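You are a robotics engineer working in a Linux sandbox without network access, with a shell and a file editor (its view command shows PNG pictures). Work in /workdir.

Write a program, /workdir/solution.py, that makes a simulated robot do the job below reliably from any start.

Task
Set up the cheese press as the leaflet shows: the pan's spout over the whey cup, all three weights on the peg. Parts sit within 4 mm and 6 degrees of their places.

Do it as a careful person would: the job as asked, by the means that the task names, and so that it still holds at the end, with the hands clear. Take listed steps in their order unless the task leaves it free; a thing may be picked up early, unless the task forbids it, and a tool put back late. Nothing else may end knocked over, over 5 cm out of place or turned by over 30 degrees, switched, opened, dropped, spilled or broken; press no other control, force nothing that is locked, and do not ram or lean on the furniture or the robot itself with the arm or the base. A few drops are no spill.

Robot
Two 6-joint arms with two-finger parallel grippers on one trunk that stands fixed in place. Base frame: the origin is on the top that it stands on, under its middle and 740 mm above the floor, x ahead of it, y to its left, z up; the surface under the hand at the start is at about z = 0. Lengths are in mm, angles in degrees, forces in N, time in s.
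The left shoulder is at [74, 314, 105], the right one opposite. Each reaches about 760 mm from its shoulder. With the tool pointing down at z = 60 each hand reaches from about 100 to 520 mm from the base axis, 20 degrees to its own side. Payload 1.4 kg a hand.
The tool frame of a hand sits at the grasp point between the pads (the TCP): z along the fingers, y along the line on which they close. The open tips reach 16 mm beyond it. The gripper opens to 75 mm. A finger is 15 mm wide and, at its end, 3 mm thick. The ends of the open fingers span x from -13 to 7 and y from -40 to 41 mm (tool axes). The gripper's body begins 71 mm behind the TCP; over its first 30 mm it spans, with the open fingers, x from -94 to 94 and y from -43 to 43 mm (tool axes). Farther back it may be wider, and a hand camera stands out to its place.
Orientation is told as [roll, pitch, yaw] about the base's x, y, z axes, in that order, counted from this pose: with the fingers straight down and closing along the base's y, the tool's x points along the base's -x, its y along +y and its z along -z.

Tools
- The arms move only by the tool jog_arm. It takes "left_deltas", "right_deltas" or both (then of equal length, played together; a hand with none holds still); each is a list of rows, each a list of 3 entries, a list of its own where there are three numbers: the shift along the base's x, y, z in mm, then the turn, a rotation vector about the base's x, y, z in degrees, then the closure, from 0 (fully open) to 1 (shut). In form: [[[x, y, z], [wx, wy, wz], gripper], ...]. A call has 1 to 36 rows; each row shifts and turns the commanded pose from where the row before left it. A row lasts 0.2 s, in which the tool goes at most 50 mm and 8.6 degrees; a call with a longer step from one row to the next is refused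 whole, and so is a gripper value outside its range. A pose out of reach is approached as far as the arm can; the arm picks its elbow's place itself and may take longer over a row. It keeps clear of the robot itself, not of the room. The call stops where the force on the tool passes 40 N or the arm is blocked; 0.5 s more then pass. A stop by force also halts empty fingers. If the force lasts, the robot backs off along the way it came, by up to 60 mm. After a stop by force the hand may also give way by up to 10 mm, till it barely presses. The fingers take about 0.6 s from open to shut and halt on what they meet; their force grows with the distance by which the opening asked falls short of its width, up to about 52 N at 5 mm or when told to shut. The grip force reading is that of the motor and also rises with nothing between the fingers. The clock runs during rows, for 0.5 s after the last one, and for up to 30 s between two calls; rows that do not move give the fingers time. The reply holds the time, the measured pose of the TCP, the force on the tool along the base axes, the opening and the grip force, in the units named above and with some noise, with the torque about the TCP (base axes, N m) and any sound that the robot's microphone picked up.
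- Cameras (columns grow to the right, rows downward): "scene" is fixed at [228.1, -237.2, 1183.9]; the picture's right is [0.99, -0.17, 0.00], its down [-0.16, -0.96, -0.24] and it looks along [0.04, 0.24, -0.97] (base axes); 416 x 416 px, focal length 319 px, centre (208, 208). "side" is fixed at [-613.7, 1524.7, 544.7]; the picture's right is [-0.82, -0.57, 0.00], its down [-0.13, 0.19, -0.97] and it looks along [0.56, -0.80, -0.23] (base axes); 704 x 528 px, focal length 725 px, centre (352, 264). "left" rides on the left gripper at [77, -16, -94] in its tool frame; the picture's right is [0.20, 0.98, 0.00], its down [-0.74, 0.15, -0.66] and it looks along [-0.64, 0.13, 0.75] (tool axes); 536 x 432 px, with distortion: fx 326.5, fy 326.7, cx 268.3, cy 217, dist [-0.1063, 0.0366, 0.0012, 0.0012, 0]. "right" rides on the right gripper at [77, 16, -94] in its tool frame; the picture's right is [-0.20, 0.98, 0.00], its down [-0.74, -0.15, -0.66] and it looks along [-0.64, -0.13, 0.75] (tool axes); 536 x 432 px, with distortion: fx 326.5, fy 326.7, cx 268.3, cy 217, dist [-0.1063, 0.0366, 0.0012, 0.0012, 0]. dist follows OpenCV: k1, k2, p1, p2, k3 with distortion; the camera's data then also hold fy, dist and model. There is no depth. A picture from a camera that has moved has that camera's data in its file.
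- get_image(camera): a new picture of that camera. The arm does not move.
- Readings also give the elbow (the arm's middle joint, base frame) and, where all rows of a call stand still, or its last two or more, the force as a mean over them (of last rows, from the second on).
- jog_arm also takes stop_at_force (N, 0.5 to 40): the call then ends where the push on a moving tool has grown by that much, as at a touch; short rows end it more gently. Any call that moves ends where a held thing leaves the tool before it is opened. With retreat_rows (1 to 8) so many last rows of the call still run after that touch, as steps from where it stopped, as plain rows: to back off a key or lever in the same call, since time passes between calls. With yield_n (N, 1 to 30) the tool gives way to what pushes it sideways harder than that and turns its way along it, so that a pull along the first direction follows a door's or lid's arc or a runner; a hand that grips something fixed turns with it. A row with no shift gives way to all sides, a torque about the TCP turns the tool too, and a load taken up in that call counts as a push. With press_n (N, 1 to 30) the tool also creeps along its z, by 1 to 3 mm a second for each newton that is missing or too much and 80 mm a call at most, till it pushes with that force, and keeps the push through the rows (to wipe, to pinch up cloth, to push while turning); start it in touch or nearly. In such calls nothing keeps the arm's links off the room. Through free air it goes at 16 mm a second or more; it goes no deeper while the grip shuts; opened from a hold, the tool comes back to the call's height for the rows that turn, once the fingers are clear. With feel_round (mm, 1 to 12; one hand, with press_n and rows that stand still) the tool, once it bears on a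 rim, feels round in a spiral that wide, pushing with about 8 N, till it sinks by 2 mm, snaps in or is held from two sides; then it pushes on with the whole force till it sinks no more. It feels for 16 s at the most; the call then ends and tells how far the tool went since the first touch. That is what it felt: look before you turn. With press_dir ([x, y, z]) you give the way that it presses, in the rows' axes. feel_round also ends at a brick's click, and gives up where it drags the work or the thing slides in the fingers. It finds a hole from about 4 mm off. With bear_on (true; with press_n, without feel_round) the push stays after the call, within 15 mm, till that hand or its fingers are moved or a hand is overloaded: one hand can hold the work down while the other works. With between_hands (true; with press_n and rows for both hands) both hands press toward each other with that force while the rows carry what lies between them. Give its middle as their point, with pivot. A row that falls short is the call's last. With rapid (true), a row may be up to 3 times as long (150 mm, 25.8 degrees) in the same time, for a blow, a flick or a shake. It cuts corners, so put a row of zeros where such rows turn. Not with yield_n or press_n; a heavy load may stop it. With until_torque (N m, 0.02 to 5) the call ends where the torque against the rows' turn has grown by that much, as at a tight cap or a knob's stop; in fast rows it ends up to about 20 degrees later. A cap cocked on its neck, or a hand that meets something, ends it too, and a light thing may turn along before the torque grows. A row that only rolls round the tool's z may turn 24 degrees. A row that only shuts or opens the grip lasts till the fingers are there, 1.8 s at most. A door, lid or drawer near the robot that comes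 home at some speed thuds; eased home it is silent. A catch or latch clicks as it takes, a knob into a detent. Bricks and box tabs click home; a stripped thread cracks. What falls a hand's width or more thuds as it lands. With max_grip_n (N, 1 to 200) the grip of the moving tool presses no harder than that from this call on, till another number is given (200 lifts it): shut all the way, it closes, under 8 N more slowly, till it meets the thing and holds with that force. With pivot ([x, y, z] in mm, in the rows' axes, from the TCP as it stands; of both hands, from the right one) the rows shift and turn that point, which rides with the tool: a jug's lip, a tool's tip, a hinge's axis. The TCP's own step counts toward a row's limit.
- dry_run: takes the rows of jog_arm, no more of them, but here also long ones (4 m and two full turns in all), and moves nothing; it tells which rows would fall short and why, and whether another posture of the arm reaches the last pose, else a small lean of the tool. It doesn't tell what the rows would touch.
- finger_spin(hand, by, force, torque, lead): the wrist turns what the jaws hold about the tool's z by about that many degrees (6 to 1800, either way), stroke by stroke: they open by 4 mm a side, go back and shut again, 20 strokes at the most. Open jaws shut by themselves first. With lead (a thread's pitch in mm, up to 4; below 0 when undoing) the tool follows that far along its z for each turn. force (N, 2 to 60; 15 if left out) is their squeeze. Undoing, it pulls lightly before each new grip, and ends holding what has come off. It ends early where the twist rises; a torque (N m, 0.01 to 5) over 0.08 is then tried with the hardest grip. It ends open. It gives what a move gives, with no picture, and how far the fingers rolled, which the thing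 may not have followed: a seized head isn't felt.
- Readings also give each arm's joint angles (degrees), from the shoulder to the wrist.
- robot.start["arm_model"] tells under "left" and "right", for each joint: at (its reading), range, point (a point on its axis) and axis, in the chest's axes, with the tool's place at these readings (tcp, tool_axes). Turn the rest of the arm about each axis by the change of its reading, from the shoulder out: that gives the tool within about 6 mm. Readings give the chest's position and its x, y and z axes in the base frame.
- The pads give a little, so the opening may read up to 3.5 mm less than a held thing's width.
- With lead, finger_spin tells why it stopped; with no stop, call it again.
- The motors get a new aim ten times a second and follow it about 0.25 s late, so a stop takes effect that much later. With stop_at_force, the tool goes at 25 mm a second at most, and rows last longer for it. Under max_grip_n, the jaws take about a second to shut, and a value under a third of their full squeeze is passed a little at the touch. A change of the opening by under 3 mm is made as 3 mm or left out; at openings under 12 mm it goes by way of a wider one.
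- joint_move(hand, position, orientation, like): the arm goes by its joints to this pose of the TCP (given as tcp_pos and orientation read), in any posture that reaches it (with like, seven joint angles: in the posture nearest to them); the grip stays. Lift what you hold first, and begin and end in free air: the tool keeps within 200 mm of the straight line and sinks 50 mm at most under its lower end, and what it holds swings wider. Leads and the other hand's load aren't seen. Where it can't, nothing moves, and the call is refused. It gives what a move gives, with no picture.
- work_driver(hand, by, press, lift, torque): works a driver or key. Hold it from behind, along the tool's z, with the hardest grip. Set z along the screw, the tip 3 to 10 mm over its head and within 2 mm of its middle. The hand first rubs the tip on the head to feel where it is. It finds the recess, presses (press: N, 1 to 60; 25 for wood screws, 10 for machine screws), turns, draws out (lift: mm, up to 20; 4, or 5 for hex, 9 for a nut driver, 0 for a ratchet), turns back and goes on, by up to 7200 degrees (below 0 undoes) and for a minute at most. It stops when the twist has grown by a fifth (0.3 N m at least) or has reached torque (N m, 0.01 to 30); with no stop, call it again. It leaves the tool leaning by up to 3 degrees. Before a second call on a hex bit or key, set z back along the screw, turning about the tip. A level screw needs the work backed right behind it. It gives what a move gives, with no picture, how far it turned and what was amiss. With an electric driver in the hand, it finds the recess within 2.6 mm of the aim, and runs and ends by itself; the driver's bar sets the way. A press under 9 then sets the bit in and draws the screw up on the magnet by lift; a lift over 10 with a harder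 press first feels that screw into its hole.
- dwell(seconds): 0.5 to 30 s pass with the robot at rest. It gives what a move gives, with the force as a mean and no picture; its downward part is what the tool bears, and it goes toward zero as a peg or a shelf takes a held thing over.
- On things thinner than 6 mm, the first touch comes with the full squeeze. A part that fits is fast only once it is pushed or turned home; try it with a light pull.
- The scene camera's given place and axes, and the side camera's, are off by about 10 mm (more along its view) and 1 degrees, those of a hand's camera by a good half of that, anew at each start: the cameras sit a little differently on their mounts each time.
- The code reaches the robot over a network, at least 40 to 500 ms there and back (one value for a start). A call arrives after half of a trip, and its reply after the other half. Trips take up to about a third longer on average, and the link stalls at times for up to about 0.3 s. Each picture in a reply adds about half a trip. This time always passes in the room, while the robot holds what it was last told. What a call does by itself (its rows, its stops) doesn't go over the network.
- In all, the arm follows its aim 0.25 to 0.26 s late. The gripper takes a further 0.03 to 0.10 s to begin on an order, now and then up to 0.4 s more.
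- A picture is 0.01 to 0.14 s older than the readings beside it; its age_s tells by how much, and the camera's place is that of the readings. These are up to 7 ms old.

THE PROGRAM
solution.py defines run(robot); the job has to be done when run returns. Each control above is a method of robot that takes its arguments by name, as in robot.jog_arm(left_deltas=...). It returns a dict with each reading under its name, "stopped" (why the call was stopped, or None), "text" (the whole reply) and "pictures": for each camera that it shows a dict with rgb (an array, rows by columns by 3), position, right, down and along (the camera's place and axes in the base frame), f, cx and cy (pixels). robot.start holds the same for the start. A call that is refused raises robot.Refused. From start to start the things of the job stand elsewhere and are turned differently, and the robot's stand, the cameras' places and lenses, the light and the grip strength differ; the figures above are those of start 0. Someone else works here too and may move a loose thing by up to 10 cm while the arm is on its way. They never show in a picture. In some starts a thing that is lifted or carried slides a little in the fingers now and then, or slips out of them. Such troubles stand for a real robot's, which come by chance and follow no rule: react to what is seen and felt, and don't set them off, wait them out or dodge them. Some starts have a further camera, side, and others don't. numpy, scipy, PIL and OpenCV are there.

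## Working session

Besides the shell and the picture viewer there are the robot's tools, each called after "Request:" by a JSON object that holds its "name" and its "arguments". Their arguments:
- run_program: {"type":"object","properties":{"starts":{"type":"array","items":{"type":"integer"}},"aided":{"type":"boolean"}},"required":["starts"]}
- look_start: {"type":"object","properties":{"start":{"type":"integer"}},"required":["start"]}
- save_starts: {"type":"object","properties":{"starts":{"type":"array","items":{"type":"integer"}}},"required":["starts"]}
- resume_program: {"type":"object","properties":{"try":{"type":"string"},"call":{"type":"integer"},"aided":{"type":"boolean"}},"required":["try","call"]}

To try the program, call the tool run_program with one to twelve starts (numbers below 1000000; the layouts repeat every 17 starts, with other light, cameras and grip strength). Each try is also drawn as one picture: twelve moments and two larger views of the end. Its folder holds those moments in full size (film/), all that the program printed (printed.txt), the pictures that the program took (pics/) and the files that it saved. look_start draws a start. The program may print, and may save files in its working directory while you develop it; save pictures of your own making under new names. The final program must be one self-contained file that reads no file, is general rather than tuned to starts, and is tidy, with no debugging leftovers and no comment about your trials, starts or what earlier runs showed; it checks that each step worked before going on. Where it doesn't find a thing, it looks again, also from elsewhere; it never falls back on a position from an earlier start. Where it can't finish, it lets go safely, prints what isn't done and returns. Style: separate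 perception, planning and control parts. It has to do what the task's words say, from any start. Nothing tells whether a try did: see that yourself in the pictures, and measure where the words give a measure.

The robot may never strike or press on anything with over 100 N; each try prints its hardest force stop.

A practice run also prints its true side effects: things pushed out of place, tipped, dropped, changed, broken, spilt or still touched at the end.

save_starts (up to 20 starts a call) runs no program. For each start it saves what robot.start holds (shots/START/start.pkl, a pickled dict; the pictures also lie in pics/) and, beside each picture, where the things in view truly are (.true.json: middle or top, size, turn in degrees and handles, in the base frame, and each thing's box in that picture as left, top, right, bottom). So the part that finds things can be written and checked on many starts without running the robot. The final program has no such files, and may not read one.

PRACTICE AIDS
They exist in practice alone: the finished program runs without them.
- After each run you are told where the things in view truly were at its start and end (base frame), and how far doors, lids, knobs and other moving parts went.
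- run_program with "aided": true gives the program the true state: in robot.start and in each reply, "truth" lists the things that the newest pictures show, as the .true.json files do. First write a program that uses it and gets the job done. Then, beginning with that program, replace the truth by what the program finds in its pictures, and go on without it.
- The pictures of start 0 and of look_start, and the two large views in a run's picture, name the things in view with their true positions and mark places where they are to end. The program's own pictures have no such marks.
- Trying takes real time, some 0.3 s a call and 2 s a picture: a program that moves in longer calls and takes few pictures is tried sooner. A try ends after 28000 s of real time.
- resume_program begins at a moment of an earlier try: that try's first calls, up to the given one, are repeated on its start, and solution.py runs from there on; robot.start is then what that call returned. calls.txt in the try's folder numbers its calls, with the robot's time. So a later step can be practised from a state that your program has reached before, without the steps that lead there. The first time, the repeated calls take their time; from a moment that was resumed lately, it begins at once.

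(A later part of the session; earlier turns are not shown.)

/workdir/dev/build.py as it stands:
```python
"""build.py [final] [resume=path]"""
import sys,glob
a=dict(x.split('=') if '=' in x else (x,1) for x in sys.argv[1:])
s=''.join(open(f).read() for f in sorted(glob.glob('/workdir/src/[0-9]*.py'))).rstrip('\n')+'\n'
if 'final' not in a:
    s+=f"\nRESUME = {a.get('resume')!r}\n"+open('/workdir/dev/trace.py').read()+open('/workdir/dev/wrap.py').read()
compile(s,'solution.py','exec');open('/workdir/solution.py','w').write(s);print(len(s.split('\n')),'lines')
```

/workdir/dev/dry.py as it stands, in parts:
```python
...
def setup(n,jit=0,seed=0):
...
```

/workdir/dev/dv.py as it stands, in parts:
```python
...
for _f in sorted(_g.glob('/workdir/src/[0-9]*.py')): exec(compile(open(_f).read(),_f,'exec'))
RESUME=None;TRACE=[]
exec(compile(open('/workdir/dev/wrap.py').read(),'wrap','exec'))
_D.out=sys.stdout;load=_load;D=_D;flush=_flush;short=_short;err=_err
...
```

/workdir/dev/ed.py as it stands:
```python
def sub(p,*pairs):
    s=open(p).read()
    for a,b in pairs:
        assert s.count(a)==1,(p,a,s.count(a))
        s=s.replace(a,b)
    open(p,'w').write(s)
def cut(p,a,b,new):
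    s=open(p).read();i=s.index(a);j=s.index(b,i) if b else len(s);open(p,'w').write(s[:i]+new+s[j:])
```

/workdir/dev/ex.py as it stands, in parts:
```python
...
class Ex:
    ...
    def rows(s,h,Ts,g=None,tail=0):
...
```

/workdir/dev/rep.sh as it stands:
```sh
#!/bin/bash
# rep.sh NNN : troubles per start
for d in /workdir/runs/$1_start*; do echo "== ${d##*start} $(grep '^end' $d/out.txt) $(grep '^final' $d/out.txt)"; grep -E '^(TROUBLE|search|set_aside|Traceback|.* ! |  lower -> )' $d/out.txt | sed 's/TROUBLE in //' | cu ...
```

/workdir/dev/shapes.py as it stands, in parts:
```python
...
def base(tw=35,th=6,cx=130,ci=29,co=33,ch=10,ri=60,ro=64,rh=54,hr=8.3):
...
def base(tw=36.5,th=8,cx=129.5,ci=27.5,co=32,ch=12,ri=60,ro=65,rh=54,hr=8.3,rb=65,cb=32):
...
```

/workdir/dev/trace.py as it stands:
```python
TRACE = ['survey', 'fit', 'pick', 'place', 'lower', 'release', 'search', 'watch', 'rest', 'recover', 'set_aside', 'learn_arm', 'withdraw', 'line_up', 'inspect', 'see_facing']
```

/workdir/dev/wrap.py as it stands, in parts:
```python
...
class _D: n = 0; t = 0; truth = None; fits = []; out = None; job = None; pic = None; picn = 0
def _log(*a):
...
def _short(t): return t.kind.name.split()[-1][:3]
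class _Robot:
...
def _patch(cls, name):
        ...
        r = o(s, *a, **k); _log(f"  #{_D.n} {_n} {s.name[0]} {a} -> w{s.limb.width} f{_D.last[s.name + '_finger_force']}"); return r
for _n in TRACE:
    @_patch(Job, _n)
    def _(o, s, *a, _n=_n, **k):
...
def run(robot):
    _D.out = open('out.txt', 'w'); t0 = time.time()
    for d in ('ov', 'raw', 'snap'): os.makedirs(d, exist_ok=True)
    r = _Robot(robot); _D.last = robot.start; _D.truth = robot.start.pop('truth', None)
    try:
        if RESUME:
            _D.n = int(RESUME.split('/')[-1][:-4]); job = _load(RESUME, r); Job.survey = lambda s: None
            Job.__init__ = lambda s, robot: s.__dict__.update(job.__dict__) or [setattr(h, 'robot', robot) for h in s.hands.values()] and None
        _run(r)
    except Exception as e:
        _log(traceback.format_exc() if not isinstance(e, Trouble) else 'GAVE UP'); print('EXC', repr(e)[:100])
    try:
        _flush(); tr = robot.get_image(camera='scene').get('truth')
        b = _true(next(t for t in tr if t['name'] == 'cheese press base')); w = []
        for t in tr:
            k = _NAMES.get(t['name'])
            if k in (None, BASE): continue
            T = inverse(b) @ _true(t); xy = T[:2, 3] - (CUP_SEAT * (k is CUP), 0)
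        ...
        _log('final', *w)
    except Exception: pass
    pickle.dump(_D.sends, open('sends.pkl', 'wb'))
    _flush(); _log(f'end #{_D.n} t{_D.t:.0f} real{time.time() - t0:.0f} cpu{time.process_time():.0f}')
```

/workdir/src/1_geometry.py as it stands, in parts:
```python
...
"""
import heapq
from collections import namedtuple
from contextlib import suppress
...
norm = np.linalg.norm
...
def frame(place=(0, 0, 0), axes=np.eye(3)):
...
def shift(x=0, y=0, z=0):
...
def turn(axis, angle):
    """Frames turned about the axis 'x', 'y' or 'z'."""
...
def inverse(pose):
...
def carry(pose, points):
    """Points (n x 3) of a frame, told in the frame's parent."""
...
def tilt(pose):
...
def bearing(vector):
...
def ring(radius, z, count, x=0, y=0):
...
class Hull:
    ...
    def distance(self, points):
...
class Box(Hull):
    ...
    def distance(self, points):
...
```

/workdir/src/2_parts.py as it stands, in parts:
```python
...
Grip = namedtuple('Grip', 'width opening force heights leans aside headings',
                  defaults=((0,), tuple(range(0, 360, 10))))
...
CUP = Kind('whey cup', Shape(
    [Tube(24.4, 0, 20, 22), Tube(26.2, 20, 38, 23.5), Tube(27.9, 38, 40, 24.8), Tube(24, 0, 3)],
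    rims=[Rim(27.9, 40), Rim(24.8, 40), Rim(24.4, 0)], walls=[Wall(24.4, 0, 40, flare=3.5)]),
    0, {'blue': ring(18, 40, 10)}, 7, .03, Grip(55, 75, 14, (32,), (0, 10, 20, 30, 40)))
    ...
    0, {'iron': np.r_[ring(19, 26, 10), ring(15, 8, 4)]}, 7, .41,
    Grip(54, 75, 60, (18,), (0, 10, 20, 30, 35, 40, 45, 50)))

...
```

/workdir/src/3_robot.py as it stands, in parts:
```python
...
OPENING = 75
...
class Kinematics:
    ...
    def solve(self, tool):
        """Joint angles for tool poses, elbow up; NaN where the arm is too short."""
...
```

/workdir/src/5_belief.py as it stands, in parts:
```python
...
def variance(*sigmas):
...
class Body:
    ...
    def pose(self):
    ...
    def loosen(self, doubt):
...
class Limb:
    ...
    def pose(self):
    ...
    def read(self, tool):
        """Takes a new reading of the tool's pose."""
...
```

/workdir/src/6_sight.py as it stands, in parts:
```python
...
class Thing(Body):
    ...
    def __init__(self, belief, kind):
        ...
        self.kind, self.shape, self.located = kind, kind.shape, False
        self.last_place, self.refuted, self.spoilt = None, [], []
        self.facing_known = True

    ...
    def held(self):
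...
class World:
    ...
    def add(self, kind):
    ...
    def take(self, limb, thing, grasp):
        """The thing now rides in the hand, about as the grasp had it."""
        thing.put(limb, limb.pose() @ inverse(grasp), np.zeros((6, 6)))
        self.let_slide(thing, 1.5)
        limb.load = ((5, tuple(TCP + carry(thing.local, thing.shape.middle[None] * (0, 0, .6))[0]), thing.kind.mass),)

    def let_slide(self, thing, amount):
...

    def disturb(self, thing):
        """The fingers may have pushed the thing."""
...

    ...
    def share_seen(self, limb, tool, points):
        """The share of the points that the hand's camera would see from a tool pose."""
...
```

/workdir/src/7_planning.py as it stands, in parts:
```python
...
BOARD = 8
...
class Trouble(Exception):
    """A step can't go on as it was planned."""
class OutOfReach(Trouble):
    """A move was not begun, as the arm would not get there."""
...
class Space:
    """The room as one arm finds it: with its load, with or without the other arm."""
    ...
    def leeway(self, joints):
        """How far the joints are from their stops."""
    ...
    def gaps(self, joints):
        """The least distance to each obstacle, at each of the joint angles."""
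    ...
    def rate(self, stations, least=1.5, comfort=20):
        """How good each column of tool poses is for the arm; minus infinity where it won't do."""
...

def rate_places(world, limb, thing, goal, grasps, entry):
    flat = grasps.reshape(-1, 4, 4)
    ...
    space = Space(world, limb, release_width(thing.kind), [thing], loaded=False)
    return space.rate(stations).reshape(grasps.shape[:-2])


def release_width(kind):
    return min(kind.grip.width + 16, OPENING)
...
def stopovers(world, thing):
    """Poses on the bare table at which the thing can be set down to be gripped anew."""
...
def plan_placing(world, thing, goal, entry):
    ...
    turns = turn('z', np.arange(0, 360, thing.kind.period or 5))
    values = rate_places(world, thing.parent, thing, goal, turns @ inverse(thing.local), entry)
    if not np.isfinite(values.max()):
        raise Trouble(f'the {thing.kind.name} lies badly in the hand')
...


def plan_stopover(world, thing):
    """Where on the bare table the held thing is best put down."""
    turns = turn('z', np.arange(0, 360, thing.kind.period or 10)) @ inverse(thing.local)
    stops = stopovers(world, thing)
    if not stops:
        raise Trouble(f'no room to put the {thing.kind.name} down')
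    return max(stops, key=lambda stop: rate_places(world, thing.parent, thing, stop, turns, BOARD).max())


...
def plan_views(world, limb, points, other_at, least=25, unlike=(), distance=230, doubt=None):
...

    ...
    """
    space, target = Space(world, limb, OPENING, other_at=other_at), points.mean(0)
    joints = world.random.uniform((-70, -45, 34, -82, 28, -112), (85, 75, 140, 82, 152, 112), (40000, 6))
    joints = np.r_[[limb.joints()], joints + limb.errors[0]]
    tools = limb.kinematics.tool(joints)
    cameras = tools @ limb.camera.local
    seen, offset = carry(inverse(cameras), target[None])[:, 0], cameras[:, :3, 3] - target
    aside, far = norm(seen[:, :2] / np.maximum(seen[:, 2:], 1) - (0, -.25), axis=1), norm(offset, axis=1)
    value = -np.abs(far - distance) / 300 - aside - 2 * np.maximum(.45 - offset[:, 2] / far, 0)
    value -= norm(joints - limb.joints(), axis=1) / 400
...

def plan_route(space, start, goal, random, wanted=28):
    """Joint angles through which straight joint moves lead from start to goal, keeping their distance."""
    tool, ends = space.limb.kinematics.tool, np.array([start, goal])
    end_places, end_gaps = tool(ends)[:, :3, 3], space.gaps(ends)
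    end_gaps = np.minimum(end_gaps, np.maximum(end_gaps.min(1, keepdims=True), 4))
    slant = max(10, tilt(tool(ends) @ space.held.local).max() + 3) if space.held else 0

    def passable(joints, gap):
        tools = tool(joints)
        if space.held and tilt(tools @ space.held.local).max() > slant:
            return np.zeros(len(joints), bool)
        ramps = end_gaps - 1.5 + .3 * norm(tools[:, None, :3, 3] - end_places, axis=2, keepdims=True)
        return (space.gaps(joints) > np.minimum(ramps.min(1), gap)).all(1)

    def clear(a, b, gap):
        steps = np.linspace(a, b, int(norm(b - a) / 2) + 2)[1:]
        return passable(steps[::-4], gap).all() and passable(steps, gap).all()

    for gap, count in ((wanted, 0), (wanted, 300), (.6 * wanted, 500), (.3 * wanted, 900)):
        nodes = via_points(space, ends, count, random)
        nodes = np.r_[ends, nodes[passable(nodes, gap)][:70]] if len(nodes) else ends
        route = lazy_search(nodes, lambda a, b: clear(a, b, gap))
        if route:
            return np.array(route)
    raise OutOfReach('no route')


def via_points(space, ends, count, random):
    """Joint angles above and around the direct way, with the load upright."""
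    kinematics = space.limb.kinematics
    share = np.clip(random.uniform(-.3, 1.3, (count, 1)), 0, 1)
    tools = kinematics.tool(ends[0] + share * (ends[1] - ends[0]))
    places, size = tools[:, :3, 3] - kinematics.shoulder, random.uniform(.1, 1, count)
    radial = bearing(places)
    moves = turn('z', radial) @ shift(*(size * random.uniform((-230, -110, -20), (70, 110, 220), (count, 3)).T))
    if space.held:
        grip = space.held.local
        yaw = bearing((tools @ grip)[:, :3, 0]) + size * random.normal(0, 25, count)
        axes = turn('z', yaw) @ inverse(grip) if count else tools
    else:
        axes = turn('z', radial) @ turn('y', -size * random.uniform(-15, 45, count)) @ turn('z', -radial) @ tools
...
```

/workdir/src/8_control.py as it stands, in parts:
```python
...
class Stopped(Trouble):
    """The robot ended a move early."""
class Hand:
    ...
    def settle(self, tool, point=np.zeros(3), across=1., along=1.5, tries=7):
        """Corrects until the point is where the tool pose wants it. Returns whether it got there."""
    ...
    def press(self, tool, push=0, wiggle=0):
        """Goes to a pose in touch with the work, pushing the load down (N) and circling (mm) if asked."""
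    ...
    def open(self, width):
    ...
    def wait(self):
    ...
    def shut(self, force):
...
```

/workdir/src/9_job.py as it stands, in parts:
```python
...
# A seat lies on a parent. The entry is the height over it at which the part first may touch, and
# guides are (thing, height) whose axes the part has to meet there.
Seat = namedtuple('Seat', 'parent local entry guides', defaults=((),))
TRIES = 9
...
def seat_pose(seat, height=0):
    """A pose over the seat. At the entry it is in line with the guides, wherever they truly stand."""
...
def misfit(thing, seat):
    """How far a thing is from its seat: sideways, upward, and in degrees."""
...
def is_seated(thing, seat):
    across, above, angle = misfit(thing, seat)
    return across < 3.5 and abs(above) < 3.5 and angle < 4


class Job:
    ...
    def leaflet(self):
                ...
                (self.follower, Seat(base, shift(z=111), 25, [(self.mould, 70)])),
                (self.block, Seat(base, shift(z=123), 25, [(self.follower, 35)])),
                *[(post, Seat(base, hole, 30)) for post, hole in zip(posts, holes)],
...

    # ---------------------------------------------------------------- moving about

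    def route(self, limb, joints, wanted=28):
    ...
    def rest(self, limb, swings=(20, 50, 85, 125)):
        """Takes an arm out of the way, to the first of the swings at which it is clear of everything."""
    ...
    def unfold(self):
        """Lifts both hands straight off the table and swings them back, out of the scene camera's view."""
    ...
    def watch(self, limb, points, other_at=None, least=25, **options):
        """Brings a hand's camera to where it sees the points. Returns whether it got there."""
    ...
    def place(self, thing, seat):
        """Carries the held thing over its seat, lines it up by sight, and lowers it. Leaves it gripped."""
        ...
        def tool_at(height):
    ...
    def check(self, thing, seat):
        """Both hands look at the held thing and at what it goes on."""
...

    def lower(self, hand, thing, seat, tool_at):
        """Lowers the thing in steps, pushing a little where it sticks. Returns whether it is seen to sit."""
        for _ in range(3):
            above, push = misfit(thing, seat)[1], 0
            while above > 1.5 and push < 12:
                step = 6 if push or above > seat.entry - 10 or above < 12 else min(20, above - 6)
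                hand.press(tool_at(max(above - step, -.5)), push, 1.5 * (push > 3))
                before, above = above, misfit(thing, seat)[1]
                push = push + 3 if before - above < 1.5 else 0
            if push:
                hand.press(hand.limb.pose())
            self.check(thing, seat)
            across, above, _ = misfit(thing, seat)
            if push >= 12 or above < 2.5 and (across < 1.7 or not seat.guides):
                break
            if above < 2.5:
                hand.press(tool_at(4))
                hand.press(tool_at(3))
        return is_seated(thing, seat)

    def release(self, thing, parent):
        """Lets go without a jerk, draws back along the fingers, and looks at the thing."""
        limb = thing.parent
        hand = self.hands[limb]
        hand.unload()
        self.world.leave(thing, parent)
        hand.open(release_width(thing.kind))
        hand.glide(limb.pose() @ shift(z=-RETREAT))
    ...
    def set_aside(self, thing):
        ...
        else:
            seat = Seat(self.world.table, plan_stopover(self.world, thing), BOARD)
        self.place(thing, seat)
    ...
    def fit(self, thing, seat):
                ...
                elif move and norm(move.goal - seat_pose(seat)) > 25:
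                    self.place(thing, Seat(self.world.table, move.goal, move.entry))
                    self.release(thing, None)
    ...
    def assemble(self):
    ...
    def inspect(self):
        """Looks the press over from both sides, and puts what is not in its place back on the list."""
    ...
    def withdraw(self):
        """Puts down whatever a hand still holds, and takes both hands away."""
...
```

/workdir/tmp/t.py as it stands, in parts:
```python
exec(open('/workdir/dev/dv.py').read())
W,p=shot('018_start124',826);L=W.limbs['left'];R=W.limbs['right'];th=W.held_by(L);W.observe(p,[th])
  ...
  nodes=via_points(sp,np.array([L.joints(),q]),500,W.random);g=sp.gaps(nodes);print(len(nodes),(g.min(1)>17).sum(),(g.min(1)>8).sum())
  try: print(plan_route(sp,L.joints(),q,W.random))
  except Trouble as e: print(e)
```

```bash
cd /workdir && cp -r src tmp/src_018 && python3 - <<'EOF'
exec(open('dev/ed.py').read())
cut('src/7_planning.py','def plan_route(',None,'''def plan_route(space, start, goal, random, wanted=28):
    """Joint angles through which straight joint moves lead from start to goal, keeping their distance."""
    tool, ends = space.limb.kinematics.tool, np.array([start, goal])
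    end_places, end_gaps = tool(ends)[:, :3, 3], space.gaps(ends)
    end_gaps = np.minimum(end_gaps, np.maximum(end_gaps.min(1, keepdims=True), 4))
    slant = max(10, tilt(tool(ends) @ space.held.local).max() + 3) if space.held else 0

    def passable(joints):
        tools = tool(joints)
        ramps = end_gaps - 1.5 + .3 * norm(tools[:, None, :3, 3] - end_places, axis=2, keepdims=True)
        level = tilt(tools @ space.held.local) < slant if space.held else True
        return (space.gaps(joints) > np.minimum(ramps.min(1), gap)).all(1) & level

    def advance(a, b):
        """Gives b if the way there is clear, and else a point well short of the obstacle."""
        steps = np.linspace(a, b, int(norm(b - a) / 2) + 2)
        for first in range(1, len(steps), 16):
            free = passable(steps[first:first + 16])
            if not free.all():
                return steps[int(.7 * (first + free.argmin() - 1))]
        return b

    for gap in wanted * np.array([1, .6, .3]):
        if advance(start, goal) is goal:
            return ends
        vias = via_points(space, ends, random)
        route = grow_trees(ends, vias[passable(vias)], advance)
        if route:
            return straighten(route, advance)
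    raise OutOfReach('no route')


def effort(step):
    return norm(step * (1, 1, 1, .5, .4, .4), axis=-1)


def via_points(space, ends, random, count=400):
    """Joint angles above and around the direct way, with the load upright; mostly the nearer ones first."""
    kinematics = space.limb.kinematics
    share = np.clip(random.uniform(-.3, 1.3, (count, 1)), 0, 1)
    tools = kinematics.tool(ends[0] + share * (ends[1] - ends[0]))
    radial, size = bearing(tools[:, :3, 3] - kinematics.shoulder), random.uniform(.1, 1, count)
    moves = turn('z', radial) @ shift(*(size * random.uniform((-300, -130, -20), (70, 130, 300), (count, 3)).T))
    if space.held:
        grip = space.held.local
        axes = turn('z', bearing((tools @ grip)[:, :3, 1]) - 90 + size * random.normal(0, 25, count)) @ inverse(grip)
    else:
        axes = turn('z', radial) @ turn('y', -size * random.uniform(-15, 45, count)) @ turn('z', -radial) @ tools
    joints = space.solve(frame(tools[:, :3, 3] + moves[:, :3, 3], axes[:, :3, :3]))
    joints = np.r_[ends[1:], joints[space.leeway(joints) > 3]]
    detour = effort(joints - ends[:, None]).sum(0)
    return joints[np.argsort(detour + random.exponential(80, len(joints)))]


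def grow_trees(ends, vias, advance):
    """Grows branches from both ends toward the via points and toward each other, until two meet."""
    trees = [[[end]] for end in ends]
    for count, target in enumerate(vias[:130]):
        grown = {}
        for side in (count % 2, 1 - count % 2):
            branch = min(trees[side], key=lambda branch: effort(branch[-1] - target))
            target = advance(branch[-1], target)
            grown[side] = branch + [target]
            trees[side].append(grown[side])
        if grown[0][-1] is grown[1][-1]:
            return grown[0] + grown[1][-2::-1]
    return None


def straighten(route, advance):
    """Leaves out the corners that a route can do without."""
    kept = [route[0]]
    while len(route) > 1:
        skip = next(i for i in range(len(route) - 1, 0, -1) if i == 1 or advance(route[0], route[i]) is route[i])
        route = route[skip:]
        kept.append(route[0])
    return np.array(kept)
''')
sub('src/1_geometry.py',('import heapq\n',''))
sub('src/2_parts.py',("Grip(54, 75, 60, (18,)","Grip(54, 75, 60, (21,)"))
EOF
cat > dev/routecmp.py <<'EOF'
import sys,time;sys.path.insert(0,'/workdir/dev')
import lib,dry,heapq;from lib import *
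old=dict(vars(lib));old['heapq']=heapq;s=open('/workdir/tmp/src_018/7_planning.py').read();exec(s[s.index('def plan_route('):],old)
new=lib.plan_route;rows=[]
def both(space,a,b,random,wanted=28):
    r=[];res=None
    for f in (old['plan_route'],new):
        t=time.process_time()
        try:
            p=f(space,a,b,random,wanted);fine=np.concatenate([np.linspace(x,y,30) for x,y in zip(p,p[1:])]);T=space.limb.kinematics.tool(fine)[:,:3,3]
            far=(norm(T-T[0],axis=1)>70)&(norm(T-T[-1],axis=1)>70)
            r+=[time.process_time()-t,norm(np.diff(T,axis=0),axis=1).sum(),len(p),space.gaps(fine[far]).min() if far.any() else 60];res=p
        except OutOfReach: r+=[time.process_time()-t,np.nan,np.nan,np.nan];res=None
    rows.append(r)
    if res is None: raise OutOfReach('no route')
    return res
lib.plan_route=both
for n in map(int,sys.argv[1:]):
    j=dry.setup(n%17,2.5*(n>16),n)
    try:
        j.unfold()
        for limb in j.hands:
            v=[]
            for _ in range(3): j.watch(limb,carry(j.base.pose(),ring(100,50,16)),least=45,unlike=v,distance=280);v.append(limb.joints())
            j.rest(limb)
        j.assemble();j.inspect();j.withdraw()
    except Trouble as e: print('TROUBLE',e)
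    R=np.array(rows);rows.clear();ok=~np.isnan(R).any(1);hard=ok&(R[:,2]>2)
    print(n,len(R),'fail',np.isnan(R[:,[1,5]]).sum(0),'cpu',R[:,[0,4]].sum(0).round(1),'len',R[hard][:,[1,5]].sum(0).round(),'verts',R[hard][:,[2,6]].sum(0),'gap<20',(R[ok][:,[3,7]]<20).sum(0),'gap<12',(R[ok][:,[3,7]]<12).sum(0),flush=True)
EOF
sed -i 's/nodes=via_points.*$/pass/' tmp/t.py; time python3 tmp/t.py 2>&1 | tail -20; (python3 dev/routecmp.py 17 20 22 > tmp/r1.txt 2>&1 & python3 dev/routecmp.py 24 27 29 > tmp/r2.txt 2>&1; wait); cat tmp/r1.txt tmp/r2.txt
```

```text
[[43.3 60.  52.  52.  56.6 60.  60.  40.2 52.6 60.  60.  60.  60.  60.  60.  24.9 60.  49.9 60.  60.  60.  60. ]
 [60.  60.  52.  52.  60.  60.  60.  60.  60.  60.  60.  60.  60.  60.  60.  60.  60.  60.  60.  60.  60.  60. ]]
['bas', 'pla', 'mou', 'pan', 'fol', 'cup', 'pos', 'blo', 'wei', 'wei', 'pos', 'pos', 'pos', 'pos']
[381.5 154.3  -0.1]
[[ -6.8   3.  122.2  16.3  92.3   2.3]
 [ -7.6  -3.9 102.1  42.8  95.1   6.6]
 [ 24.6 -23.3  81.8  84.  102.8  16.5]
 [ 59.5   2.2  91.5  48.9  77.2 -15.8]
 [ 60.7   8.  111.1  21.6  90.3   0.7]]
[[ -6.8   3.  122.2  16.3  92.3   2.3]
 [ -6.2  -6.6 107.3  40.   87.2  -3. ]
 [ -3.2 -18.9  83.9  81.7  67.8 -29.6]
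 [ 44.5 -12.9  82.1  72.2  97.4   9.5]
 [ 60.7   8.  111.1  21.6  90.3   0.7]]
[[ -6.8   3.  122.2  16.3  92.3   2.3]
 [-10.2   5.6  80.9  55.8 102.1  15.6]
 [ -1.1   1.6  75.2  69.1  69.1 -27.5]
 [ 17.7 -16.2  93.7  65.7  80.3 -12.1]
 [ 37.  -15.5  86.6  71.   79.  -13.4]
 [ 60.7   8.  111.1  21.6  90.3   0.7]]
17 69 fail [0 0] cpu [24.5 13.8] len [12266. 12520.] verts [104. 107.] gap<20 [3 0] gap<12 [0 0]
20 76 fail [0 0] cpu [25.7 17.4] len [12831. 13000.] verts [ 97. 104.] gap<20 [3 1] gap<12 [0 0]
22 71 fail [0 0] cpu [22.8 11.8] len [12398. 12605.] verts [ 99. 106.] gap<20 [0 0] gap<12 [0 0]
24 63 fail [1 0] cpu [27.2 18.8] len [12598. 13091.] verts [102. 102.] gap<20 [2 1] gap<12 [1 0]
27 65 fail [0 0] cpu [16.2 11.2] len [10779. 11086.] verts [84. 90.] gap<20 [0 0] gap<12 [0 0]
29 65 fail [0 0] cpu [19.2 14.8] len [12002. 12479.] verts [95. 97.] gap<20 [0 0] gap<12 [0 0]
real	0m4.535s
user	0m4.332s
sys	0m0.096s
```

```bash
cd /workdir && grep -B3 -A1 'left the tool; the commanded pose is now the measured one \[' runs/01[0-8]*/out.txt | cut -c1-200 | grep -v TROUBLE; grep -l 'not in sight' runs/01[78]*/out.txt; grep -h 'W[0-9]*>[0-9]*/[0-9]*d[0-9][0-9]' runs/018*/out.txt | cut -c1-150 | head -20
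```

```text
runs/018_start122/out.txt-  #35 see r: cup83/224d1[1,1,2|14/15]
runs/018_start122/out.txt-  #37 t77 mv r v12 n4 d32 to[ 180 -381   38] off[ 0.9  0.3 -0.2] 0.3deg F[-1  0  1] 
runs/018_start122/out.txt-  #38 shut r (14,) -> w54.1 f13.6
runs/018_start122/out.txt:  #40 ! stopped in row 7 (right hand): the held thing left the tool; the commanded pose is now the measured one ['stopped in row 7 (right hand): the held thing left the tool;
runs/018_start122/out.txt-  #40 t82 mv r v12 n4 d38 to[ 181 -381   75] off[ 0.2 -0.2  1.1] 0.2deg F[ 2 -1 -1] 
--
runs/018_start122/out.txt-  #254 t320 mv l v12 n3 d29 to[271 -24  72] off[-0.2  0.8  3.4] 0.2deg F[0 1 2] 
runs/018_start122/out.txt-  #256 t322 mv l v12 n1 d4 to[271 -24  72] off[-0.2  0.2 -0.3] 0.1deg F[0 0 1] 
runs/018_start122/out.txt-  #257 shut l (60,) -> w4.7 f54.8
runs/018_start122/out.txt:  #259 ! stopped in row 6 (left hand): the held thing left the tool; the commanded pose is now the measured one ['stopped in row 6 (left hand): the held thing left the tool; 
runs/018_start122/out.txt-  #259 t325 mv l v12 n4 d38 to[271 -26 110] off[ 2.1 -0.4  0.4] 0.4deg F[ 0  0 -1] 
--
runs/018_start122/out.txt-place pla #744 t826
runs/018_start122/out.txt-rest right #744 t826
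runs/018_start122/out.txt-  #746 t830 mv r v40 n1 d493 to[ 257 -372  215] off[ 6.2 -1.1 -1.8] 1.1deg F[3 0 3] 
runs/018_start122/out.txt:  #748 ! stopped in row 5 (left hand): the held thing left the tool; the commanded pose is now the measured one ['stopped in row 5 (left hand): the held thing left the tool; 
runs/018_start122/out.txt-  #748 t833 mv l v26 n3 d394 to[364 228 290] off[-27.6 296.5 -79. ] 4.4deg F[ 0  0 -1] 
--
runs/018_start122/out.txt-  #997 t1067 mv l v12 n1 d7 to[256 406  28] off[-1.4  2.1 -1.7] 1.0deg F[2 1 1] 
runs/018_start122/out.txt-  #999 t1068 mv l v12 n1 d3 to[256 406  28] off[ 0.1  0.2 -0.7] 0.7deg F[1 2 0] 
runs/018_start122/out.txt-  #1000 shut l (60,) -> w55.4 f54.9
runs/018_start122/out.txt:  #1002 ! stopped in row 7 (left hand): the held thing left the tool; the commanded pose is now the measured one ['stopped in row 7 (left hand): the held thing left the tool;
runs/018_start122/out.txt-  #1002 t1072 mv l v12 n4 d38 to[256 406  66] off[3.8 3.7 9.1] 2.7deg F[ 0  3 -1] 
--
runs/018_start123/out.txt-  #667 t746 mv l v12 n4 d32 to[466 297  26] off[-2.  -0.9  0.7] 0.2deg F[-3  0  1] 
runs/018_start123/out.txt-  #669 t747 mv l v12 n1 d2 to[466 297  26] off[0.3 0.9 0. ] 0.5deg F[0 1 1] 
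runs/018_start123/out.txt-  #670 shut l (60,) -> w55.2 f56.3
runs/018_start123/out.txt:  #672 ! stopped in row 7 (left hand): the held thing left the tool; the commanded pose is now the measured one ['stopped in row 7 (left hand): the held thing left the tool; 
runs/018_start123/out.txt-  #672 t751 mv l v12 n4 d38 to[466 298  64] off[ 9.1 -0.7 16.6] 3.1deg F[-1 -1 -1] 
runs/017_start103/out.txt
runs/017_start108/out.txt
runs/018_start123/out.txt
  #473 see l: bas74/39d0[2,3,-0|0/0] pan59/144d0[3,4,0|0/0] mou56/197d0[3,3,-0|0/0] blo53/68d0[3,3,2|1/0] wei79/121d0[3,1,1|0/0] posW55>67/65d12[11,1,
  #489 see l: bas53/191d1[2,3,-0|0/0] pan61/214d0[2,3,0|0/0] mou56/194d0[2,3,-0|0/0] wei82/123d1[3,1,1|0/0] posW42>55/57d10[4,3,-0|6/1] pos60/59d0[1,4
  #483 see r: bas59/415d3[1,-8,0|0/0] pan69/197d1[2,-8,0|0/0] mou62/112d0[2,-8,-1|1/0] cup77/119d1[-1,-8,0|0/0] posW59>72/112d11[3,-2,-5|2/0] pos82/63
  #84 see l: panW34>55/370d10[-1,-0,1|7/8] mou70/78d9[1,-1,2|1/0] fol54/97d2[2,0,-0|1/0]
```

```bash
cd /workdir && python3 dev/ov.py 018_start122 5 42 260 raw=1 w=520 c=3 2>&1 | tail -2; ls runs/018_start122/raw | grep png | head -20 | tr '\n' ' '; grep -n 'find' runs/018_start122/out.txt | head -20
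```

```text
                               ^^^^^^^
AttributeError: 'NoneType' object has no attribute 'shape'
005.png 006.png 007.png 010.png 013.png 016.png 021.png 024.png 027.png 032.png 035.png 047.png 050.png 053.png 059.png 065.png 066.png 071.png 072.png 081.png 4:  #5 find bas True [375.5 228.   -0. ] [9,5,-0|0/0]
5:  #5 find pla True [342.6 579.3   8. ] [15,5,-1|1/0]
6:  #5 find mou True [ 434.1 -172.9    7.2] [1,8,-1|2/0]
7:  #5 find pan True [ 215.7 -181.4    6.7] [1,11,-2|1/0]
8:  #5 find fol True [ 429.8 -286.6    7. ] [-0,9,-2|2/0]
9:  #5 find cup True [ 185.1 -370.8    6.7] [-2,12,1|14/15]
10:  #5 find pos True [491.5 471.    8. ] 
11:  #5 find blo True [ 407.8 -387.6    7. ] [-1,2,-2|2/0]
12:  #5 find wei True [454.3 398.5   7.1] [9,-2,-1|0/0]
13:  #5 find wei True [364.5 399.5   7.1] [10,-3,-1|2/0]
14:  #5 find wei True [274.2 400.9   7.1] [10,-1,-1|4/0]
66:  #47 find cup True [ 185.1 -380.     6.8] [2,1,2|10/14]
277:  #266 find mou True [242.8 -54.5   7. ] [-1,4,7|2/0]
721:  #755 find pla True [329.2 549.    7.9] [-9,5,-1|0/0]
931:  #1009 find wei True [253.3 403.3   7.1] [-7,2,-1|4/0]
```

```bash
cd /workdir && python3 dev/ov.py 018_start122 5 47 266 755 raw=1 w=640 c=2 2>&1 | tail -2
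```

```text
(no output)
```

View /workdir/tmp/a.png

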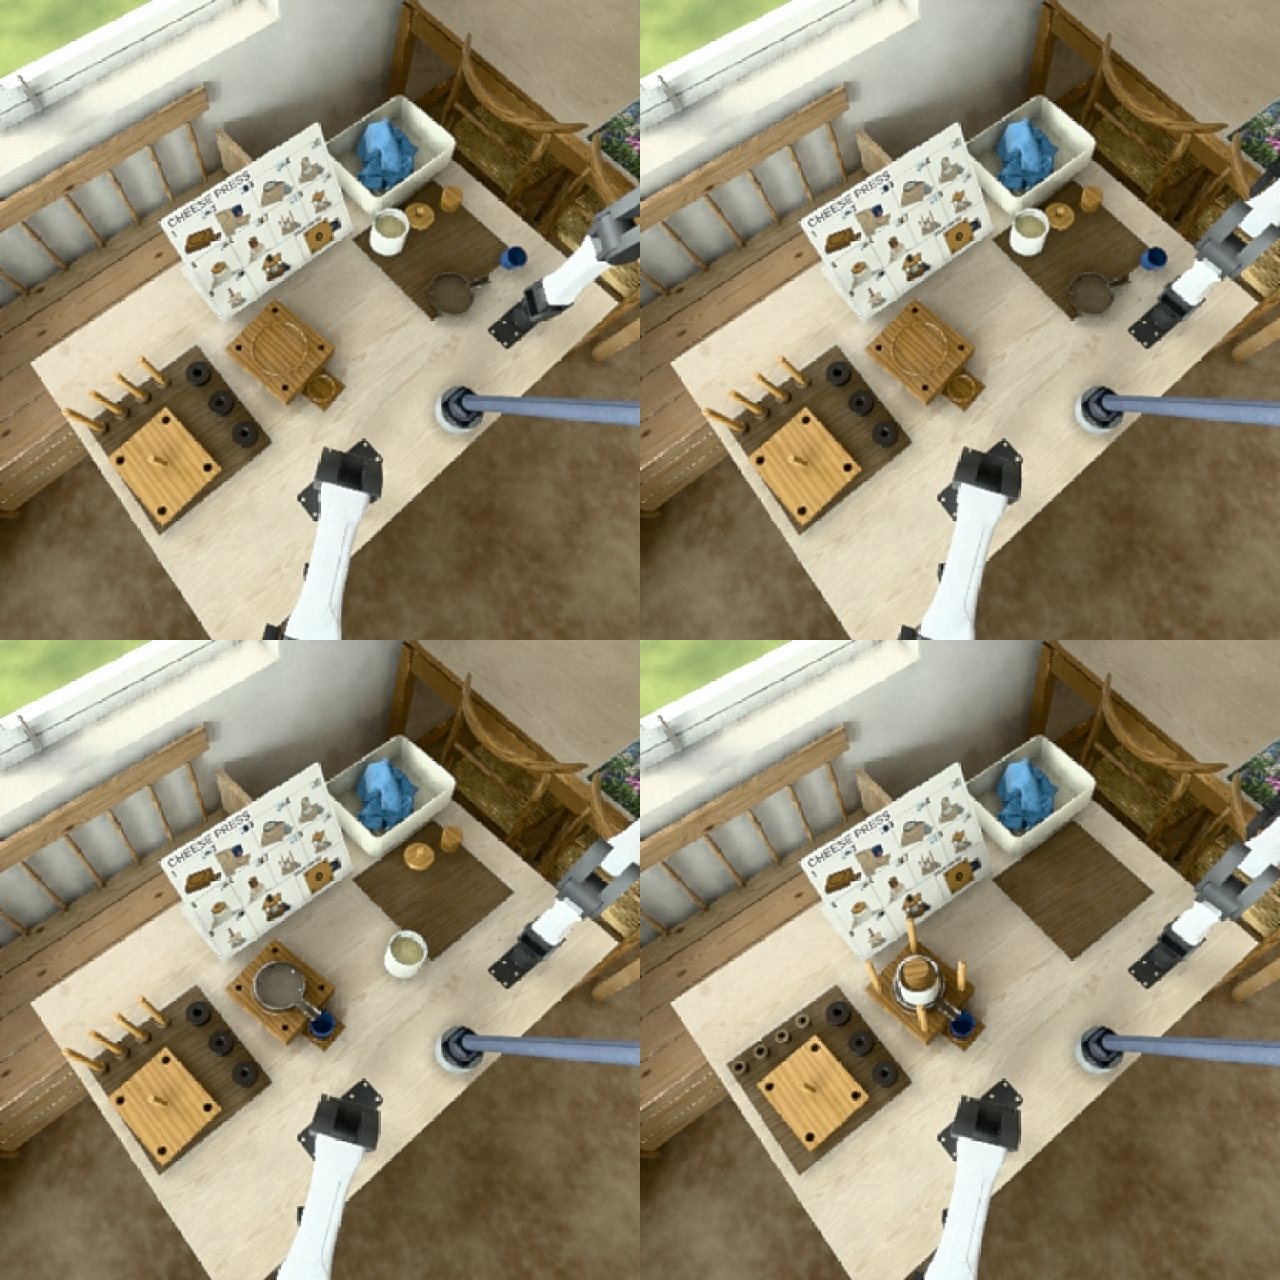

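```bash
cd /workdir && python3 - <<'EOF'
exec(open('dev/ed.py').read())
sub('src/7_planning.py',
('''def rate_places(world, limb, thing, goal, grasps, entry):''','''def rate_places(world, limb, thing, goal, grasps, entry, least=1.5):'''),
('''    return space.rate(stations).reshape(grasps.shape[:-2])


def release_width''','''    return space.rate(stations, least).reshape(grasps.shape[:-2])


def release_width'''),
('''turns @ inverse(thing.local), entry)
    if not''','''turns @ inverse(thing.local), entry, -1.5)
    if not'''),
('''    """Where on the bare table the held thing is best put down."""
    turns = turn('z', np.arange(0, 360, thing.kind.period or 10)) @ inverse(thing.local)
    stops = stopovers(world, thing)
    if not stops:
        raise Trouble(f'no room to put the {thing.kind.name} down')
    return max(stops, key=lambda stop: rate_places(world, thing.parent, thing, stop, turns, BOARD).max())
''','''    """A good place to put the held thing down: on the bare table or where it was taken from."""
    turns = turn('z', np.arange(0, 360, thing.kind.period or 10)) @ inverse(thing.local)
    return max(stopovers(world, thing) + [thing.home], key=lambda stop: world.random.uniform(0, 1.5)
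               + rate_places(world, thing.parent, thing, stop, turns, BOARD, -1.5).max())
'''))
sub('src/6_sight.py',
('''        self.last_place, self.refuted, self.spoilt = None, [], []
''','''        self.home, self.last_place, self.refuted, self.spoilt = None, None, [], []
'''),
('''        """The thing now rides in the hand, about as the grasp had it."""
''','''        """The thing now rides in the hand, about as the grasp had it."""
        if not thing.parent:
            thing.home = frame(thing.pose()[:3, 3]) @ turn('z', bearing(thing.pose()[:3, 0]))
'''))
sub('src/9_job.py',
('''# guides are (thing, height) whose axes the part has to meet there.
Seat = namedtuple('Seat', 'parent local entry guides', defaults=((),))''',
'''# guides are (thing, height) whose axes the part has to meet there. The play is the misfit allowed.
Seat = namedtuple('Seat', 'parent local entry guides play', defaults=((), 3.5))'''),
('''    return across < 3.5 and abs(above) < 3.5 and angle < 4
''','''    return max(across, abs(above), angle - .5) < seat.play
'''),
("seat = Seat(self.world.table, plan_stopover(self.world, thing), BOARD)","seat = self.on_table(plan_stopover(self.world, thing))"),
("self.place(thing, Seat(self.world.table, move.goal, move.entry))","self.place(thing, self.on_table(move.goal))"),
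('''    # ---------------------------------------------------------------- moving about
''','''    def on_table(self, pose):
        return Seat(self.world.table, pose, BOARD, play=10)

    # ---------------------------------------------------------------- moving about
'''))
cut('src/9_job.py','    def lower(','    def release(','''    def lower(self, hand, thing, seat, tool_at):
        """Lowers the thing and slides it to the middle of its seat. Returns whether it is seen to sit."""
        for round_ in range(4):
            stuck = self.descend(hand, thing, seat, tool_at)
            self.world.touch(thing, [guide for guide, _ in seat.guides])
            self.check(thing, seat)
            across, above, _ = misfit(thing, seat)
            if stuck or round_ == 3 or above < 2.5 and (across < 1.2 + .4 * round_ or not seat.guides):
                break
            if above < 2.5:
                middle = seat_pose(seat)[:2, 3] - thing.pose()[:2, 3]
                hand.settle(shift(*middle, .5) @ hand.limb.pose(), thing.local[:3, 3], .6, 1.5, 4)
        return is_seated(thing, seat)

    def descend(self, hand, thing, seat, tool_at):
        """Goes down in steps, pushing a little where the thing sticks. Returns whether it stayed stuck."""
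        above, push = misfit(thing, seat)[1], 0
        while above > 1.8 and push < 12:
            step = 6 if push or above > seat.entry - 10 or above < 12 else min(20, above - 6)
            hand.press(tool_at(max(above - step, 0)), push, 1.5 * (push > 3))
            before, above = above, misfit(thing, seat)[1]
            push = push + 3 if before - above < 1.5 and above > 1.8 else 0
        if push:
            hand.press(hand.limb.pose())
        return push > 0

''')
sub('src/6_sight.py',
('''    def disturb(self, thing):''','''    def touch(self, thing, others):
        """The held thing has met the others: it may have slid in the fingers, and pushed them aside."""
        self.let_slide(thing, 1)
        for other in others:
            other.loosen(variance(1.2, 1.2, .1, .1, .1, .3))

    def disturb(self, thing):'''))
sub('src/9_job.py',
('''(self.block, Seat(base, shift(z=123), 25, [(self.follower, 35)])),''','''(self.block, Seat(base, shift(z=123), 25, [(self.follower, 35)])),'''))
EOF
grep -n "guides" src/*.py
```

```text
src/9_job.py:6:# guides are (thing, height) whose axes the part has to meet there. The play is the misfit allowed.
src/9_job.py:7:Seat = namedtuple('Seat', 'parent local entry guides play', defaults=((), 3.5))
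src/9_job.py:25:    """A pose over the seat. At the entry it is in line with the guides, wherever they truly stand."""
src/9_job.py:27:    offsets = [carry(inverse(pose) @ thing.pose(), np.array([(0, 0, z)]))[0, :2] for thing, z in seat.guides]
src/9_job.py:35:    points += [carry(guide.pose(), ring(12, z - 40, 4)) for guide, z in seat.guides if guide.kind is POST]
src/9_job.py:290:        sweep, mate = sweep[~np.isnan(sweep).any(1)], seat.guides[0][0] if seat.guides else seat.parent
src/9_job.py:308:        supports = [support for support, _ in seat.guides] + [self.base] * (seat.parent is self.base)
src/9_job.py:321:            self.world.touch(thing, [guide for guide, _ in seat.guides])
src/9_job.py:324:            if stuck or round_ == 3 or above < 2.5 and (across < 1.2 + .4 * round_ or not seat.guides):
```

```bash
cd /workdir && python3 - <<'EOF'
exec(open('dev/ed.py').read())
sub('dev/build.py',('''f"\\nRESUME = {a.get('resume')!r}\\n"''','''f"\\nRESUME = {a.get('resume')!r}\\nSTRESS = {a.get('stress', '')!r}\\n"'''))
sub('dev/dv.py',("RESUME=None;","RESUME=None;STRESS='';"))
sub('dev/wrap.py',('''for _n in TRACE:
''','''_D.hit = set()
def _stress(what, thing):
    """STRESS: e.g. drop.pos:.5,move.all:.2"""
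    if (what, id(thing)) in _D.hit: return False
    _D.hit.add((what, id(thing)))
    p = dict(x.split(':') for x in STRESS.split(',') if x)
    return _D.rng.random() < float(p.get(f'{what}.{_short(thing)}', p.get(what + '.all', 0)))
@_patch(Job, 'expect')
def _(o, s, limb, thing):
    if thing.held and STRESS and _stress('drop', thing):
        h = s.hands[limb]; _log('STRESS drop', _short(thing)); h.open(min(75, thing.kind.grip.width + 14)); h.wait()
        if thing.kind is not CUP: h.shut(30)
        else: limb.width = 0; h.wait = lambda: h.__dict__.pop('wait')
        raise Stopped('injected slip')
    return o(s, limb, thing)
@_patch(Job, 'pick')
def _(o, s, thing, seat):
    for t in (thing, s.base):
        if STRESS and not t.parent and _stress('move', t) and (t is thing or not s.done):
            v = ring(_D.rng.uniform(25, 70), 0, 12)[_D.rng.integers(12)]; _log('STRESS move', _short(t), v)
            t.local = shift(*v) @ t.local @ turn('z', _D.rng.uniform(-25, 25))
    return o(s, thing, seat)
for _n in TRACE:
'''),
('''    r = _Robot(robot); _D.last''','''    _D.rng = np.random.default_rng(int(np.asarray(robot.start['pictures'][next(iter(robot.start['pictures']))]['rgb']).sum()) if robot.start.get('pictures') else 0)
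    r = _Robot(robot); _D.last'''))
sub('dev/rep.sh',("^(TROUBLE|","^(STRESS|TROUBLE|"),("| uniq -c","| grep -v ' ! stopped in row' | uniq -c"))
EOF
python3 dev/dry.py 17 21 & python3 dev/dry.py 5 11; wait; python3 dev/build.py stress=drop.pos:.3
```

```text
5 cpu34 sim576 calls230 cup:r0/0.5* [384] cup:l20/2.2 pan:r40/1.4 mou:r40/2.2 fol:r50/1.9 blo:r50/1.2 pos:l40/2.2 pos:l40/2.2 pos:l50/2.2 pos:l50/2.3 pla:l40/2.2 wei:l40/1.7 wei:l40/2.0 wei:l40/1.4
17 cpu39 sim576 calls227 cup:r10/0.6* cup:l10/2.3 pan:r20/1.7 mou:r30/2.4 fol:r40/2.2 [blind] blo:r40/1.6 [blind] pos:l30/2.2 pos:l40/2.2 pos:l50/2.2 pos:l40/2.1 pla:l40/2.3 wei:l45/1.5 wei:l45/1.5 wei:l40/-0.0 [397]
11 cpu26 sim550 calls215 cup:r30/1.7 pan:l40/1.0 mou:r30/2.4 fol:r40/2.2 blo:r40/1.6 pos:l40/2.2 pos:l40/2.2 pos:l50/2.2 pos:l40/2.3 pla:l40/2.2 wei:l40/1.7 wei:l40/2.0 wei:l40/1.8 [399]
21 cpu29 sim527 calls212 cup:r20/2.2 [419] pan:r20/1.3 mou:r40/2.3 [385] fol:r40/2.3 [385] blo:r40/1.6 pos:l40/2.2 pos:l30/2.2 pos:l40/2.2 pos:l40/2.3 pla:l40/2.2 [398] wei:l40/1.7 wei:l35/2.0 wei:l35/1.8
2260 lines
```

```bash
cd /workdir && cat > tmp/t2.py <<'EOF'
import sys;sys.path.insert(0,'/workdir/dev')
import lib,dry;from lib import *
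pv=lib.plan_views
def f(world,limb,points,other_at,*a,**k):
    v=pv(world,limb,points,other_at,*a,**k);print('  views',len(v),limb.kinematics.side,points.mean(0).round(),[round(world.share_seen(limb,limb.kinematics.tool(j),points),2) for j in v[:3]]);return v
lib.plan_views=f
pr=lib.plan_route
def g(space,a,b,*r):
    try: return pr(space,a,b,*r)
    except OutOfReach: print('  NO ROUTE',a.round(),b.round(),space.gaps(np.array([a,b])).round());raise
lib.plan_route=g
n=17;j=dry.setup(n%17,2.5*(n>16),n)
j.unfold()
for limb in j.hands:
    v=[]
    for _ in range(3): j.watch(limb,carry(j.base.pose(),ring(100,50,16)),least=45,unlike=v,distance=280);v.append(limb.joints())
    j.rest(limb)
j.todo=j.todo[:5];j.assemble();print(j.line,j.base.pose())
EOF
python3 tmp/t2.py
```

```text
  views 25 1 [261. 143.  50.] [np.float64(0.94), np.float64(0.88), np.float64(0.88)]
  views 25 1 [261. 143.  50.] [np.float64(0.88), np.float64(0.81), np.float64(0.69)]
  views 25 1 [261. 143.  50.] [np.float64(0.88), np.float64(0.88), np.float64(0.81)]
  views 25 -1 [261. 143.  50.] [np.float64(1.0), np.float64(1.0), np.float64(0.88)]
  views 25 -1 [261. 143.  50.] [np.float64(1.0), np.float64(1.0), np.float64(1.0)]
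  views 25 -1 [261. 143.  50.] [np.float64(0.94), np.float64(0.75), np.float64(0.88)]
  views 35 1 [340. -50.  18.] [np.float64(1.0), np.float64(1.0), np.float64(1.0)]
  views 25 -1 [388. 125.  21.] [np.float64(1.0), np.float64(0.95), np.float64(0.8)]
  views 1 1 [294. 138.  70.] [np.float64(0.25)]
  views 2 1 [261. 143.  80.] [np.float64(0.3), np.float64(0.3)]
  views 0 1 [261. 143. 146.] []
  views 0 1 [261. 143. 158.] []
['cup:r10/0.6*', 'cup:l10/2.3', 'pan:r20/1.7', 'mou:r30/2.4', 'fol:r40/2.2', '[blind]', 'blo:r40/1.6', '[blind]'] [[  0.99   0.14   0.   260.86]
 [ -0.14   0.99   0.   143.08]
 [  0.     0.     1.     0.  ]
 [  0.     0.     0.     1.  ]]
```

```bash
cd /workdir && cat >> tmp/t2.py <<'EOF'
EOF
python3 - <<'EOF'
s=open('/workdir/tmp/t2.py').read()
s=s.replace("    v=pv(","""    space, target = Space(world, limb, OPENING, other_at=other_at), points.mean(0)
    joints = world.random.uniform((-70, -45, 34, -82, 28, -112), (85, 75, 140, 82, 152, 112), (100000, 6))+limb.errors[0]
    tools = limb.kinematics.tool(joints);cameras = tools @ limb.camera.local
    seen = carry(inverse(cameras), target[None])[:, 0];aside = norm(seen[:, :2] / np.maximum(seen[:, 2:], 1) - (0, -.25), axis=1)
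    fr=np.flatnonzero((aside < .5) & (tools[:, 2, 3] > 70) & (tools[:, 2, 2] < -.2));G=space.gaps(joints[fr])
    print('  framing',len(fr),'per obstacle>25',(G>25).sum(0)[[0,1,2,3,7,-1]],'all>25',(G.min(1)>25).sum(),'>15',(G.min(1)>15).sum(),'>5',(G.min(1)>5).sum())
    ok=fr[G.min(1)>10][:40];print('   share',np.round([world.share_seen(limb,tools[i],points) for i in ok],1)[:40])
    v=pv(""")
open('/workdir/tmp/t3.py','w').write(s)
EOF
python3 tmp/t3.py 2>&1 | tail -22 | cut -c1-250
```

```text
  framing 1141 per obstacle>25 [1125 1105 1112 1141 1035  580] all>25 439 >15 522 >5 594
   share [0.7 1.  1.  1.  0.8 1.  0.5 0.8 1.  1.  1.  1.  0.8 0.2 1.  1.  0.  1.  0.3 0.6 0.2 1.  0.1 1.  1.  0.8 1.  0.  0.6 1.  0.4 0.8 1.  0.3 1.  1.  1.  0.4 0.  1. ]
  views 36 1 [340. -50.  18.] [np.float64(1.0), np.float64(1.0), np.float64(1.0)]
  framing 1760 per obstacle>25 [1736 1714 1760 1728 1662 1270] all>25 1015 >15 1139 >5 1245
   share [0.4 0.2 0.5 1.  0.6 0.8 0.6 0.8 0.3 0.7 0.9 0.6 0.7 1.  0.5 0.5 0.2 0.2 0.8 0.2 0.3 0.6 0.6 1.  0.8 0.6 0.6 0.4 0.5 0.8 0.5 0.5 0.7 0.  1.  1.  0.8 0.3 1.  0.4]
  views 25 -1 [388. 125.  21.] [np.float64(1.0), np.float64(0.95), np.float64(0.9)]
  framing 589 per obstacle>25 [573 527 538 589 497  18] all>25 14 >15 21 >5 38
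   share [0.2 0.2 0.5 0.4 0.3 0.2 0.1 0.2 0.2 0.2 0.4 0.1 0.2 0.2 0.2 0.3 0.3 0.1 0.2 0.1 0.3 0.1 0.2 0.2 0.2 0.3 0.2 0.2 0.1 0.2]
  views 4 1 [294. 138.  70.] [np.float64(0.28), np.float64(0.28), np.float64(0.25)]
  framing 445 per obstacle>25 [434 398 415 445 347  21] all>25 10 >15 13 >5 23
   share [0.5 0.6 0.4 0.4 0.4 0.3 0.5 0.3 0.6 0.5 0.5 0.6 0.3 0.6 0.5 0.8 0.2 0.6]
  views 2 1 [261. 143.  80.] [np.float64(0.5), np.float64(0.45)]
  framing 326 per obstacle>25 [325 305 315 326 312   1] all>25 1 >15 3 >5 7
   share [0.8 0.3 0.6 0.6 0.2]
  views 1 1 [261. 143. 146.] [np.float64(0.5)]
  framing 323 per obstacle>25 [323 311 315 323 319   0] all>25 0 >15 2 >5 6
   share [0.4 0.8 0.2 0.6]
  views 1 1 [261. 143. 158.] [np.float64(0.75)]
['[387]', 'cup:r10/0.6*', 'cup:l10/2.3', 'pan:r20/1.7', 'mou:r30/2.4', 'fol:r40/2.2', 'blo:r40/1.6'] [[  0.99   0.14   0.   260.86]
 [ -0.14   0.99   0.   143.08]
 [  0.     0.     1.     0.  ]
 [  0.     0.     0.     1.  ]]
```

```bash
cd /workdir && sed -i 's/(40000, 6))/(120000, 6))/' src/7_planning.py && python3 dev/dry.py 17 34 & cd /workdir; sleep 1; python3 dev/dry.py 51 68; wait; python3 dev/build.py stress=drop.pos:.3
```

```text
17 cpu39 sim599 calls229 cup:r10/0.6* cup:l10/2.3 pan:r20/1.7 mou:r30/2.4 fol:r40/2.2 blo:r40/1.5 pos:l30/2.2 pos:l40/2.2 pos:l50/2.2 pos:l40/2.1 pla:l40/2.3 wei:l45/1.5 wei:l45/1.5 wei:l40/-0.0
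51 cpu41 sim586 calls229 cup:r0/0.7* cup:l0/2.4 pan:r20/1.7 mou:r30/2.4 fol:r40/2.2 blo:r40/1.6 pos:l30/2.2 pos:l40/2.2 [384] pos:l50/2.2 pos:l40/2.2 pla:l40/2.3 wei:l40/1.6 wei:l45/1.5 wei:l35/0.8
68 cpu32 sim581 calls228 cup:r0/0.6* [390] cup:l0/2.3 pan:r20/1.7 mou:r30/2.4 fol:r40/2.2 [blind] blo:r40/1.6 pos:l30/2.2 pos:l40/2.2 pos:l50/2.2 pos:l40/2.2 [386] pla:l40/2.3 wei:l40/1.6 wei:l45/1.5 wei:l35/0.1
34 cpu37 sim594 calls229 cup:r0/0.7* cup:l0/2.4 pan:r20/1.7 mou:r30/2.4 fol:r40/2.2 blo:r40/1.6 pos:l30/2.2 pos:l40/2.2 pos:l50/2.2 pos:l40/2.2 pla:l40/2.3 wei:l40/1.6 wei:l45/1.5 wei:l35/0.4
2260 lines
```

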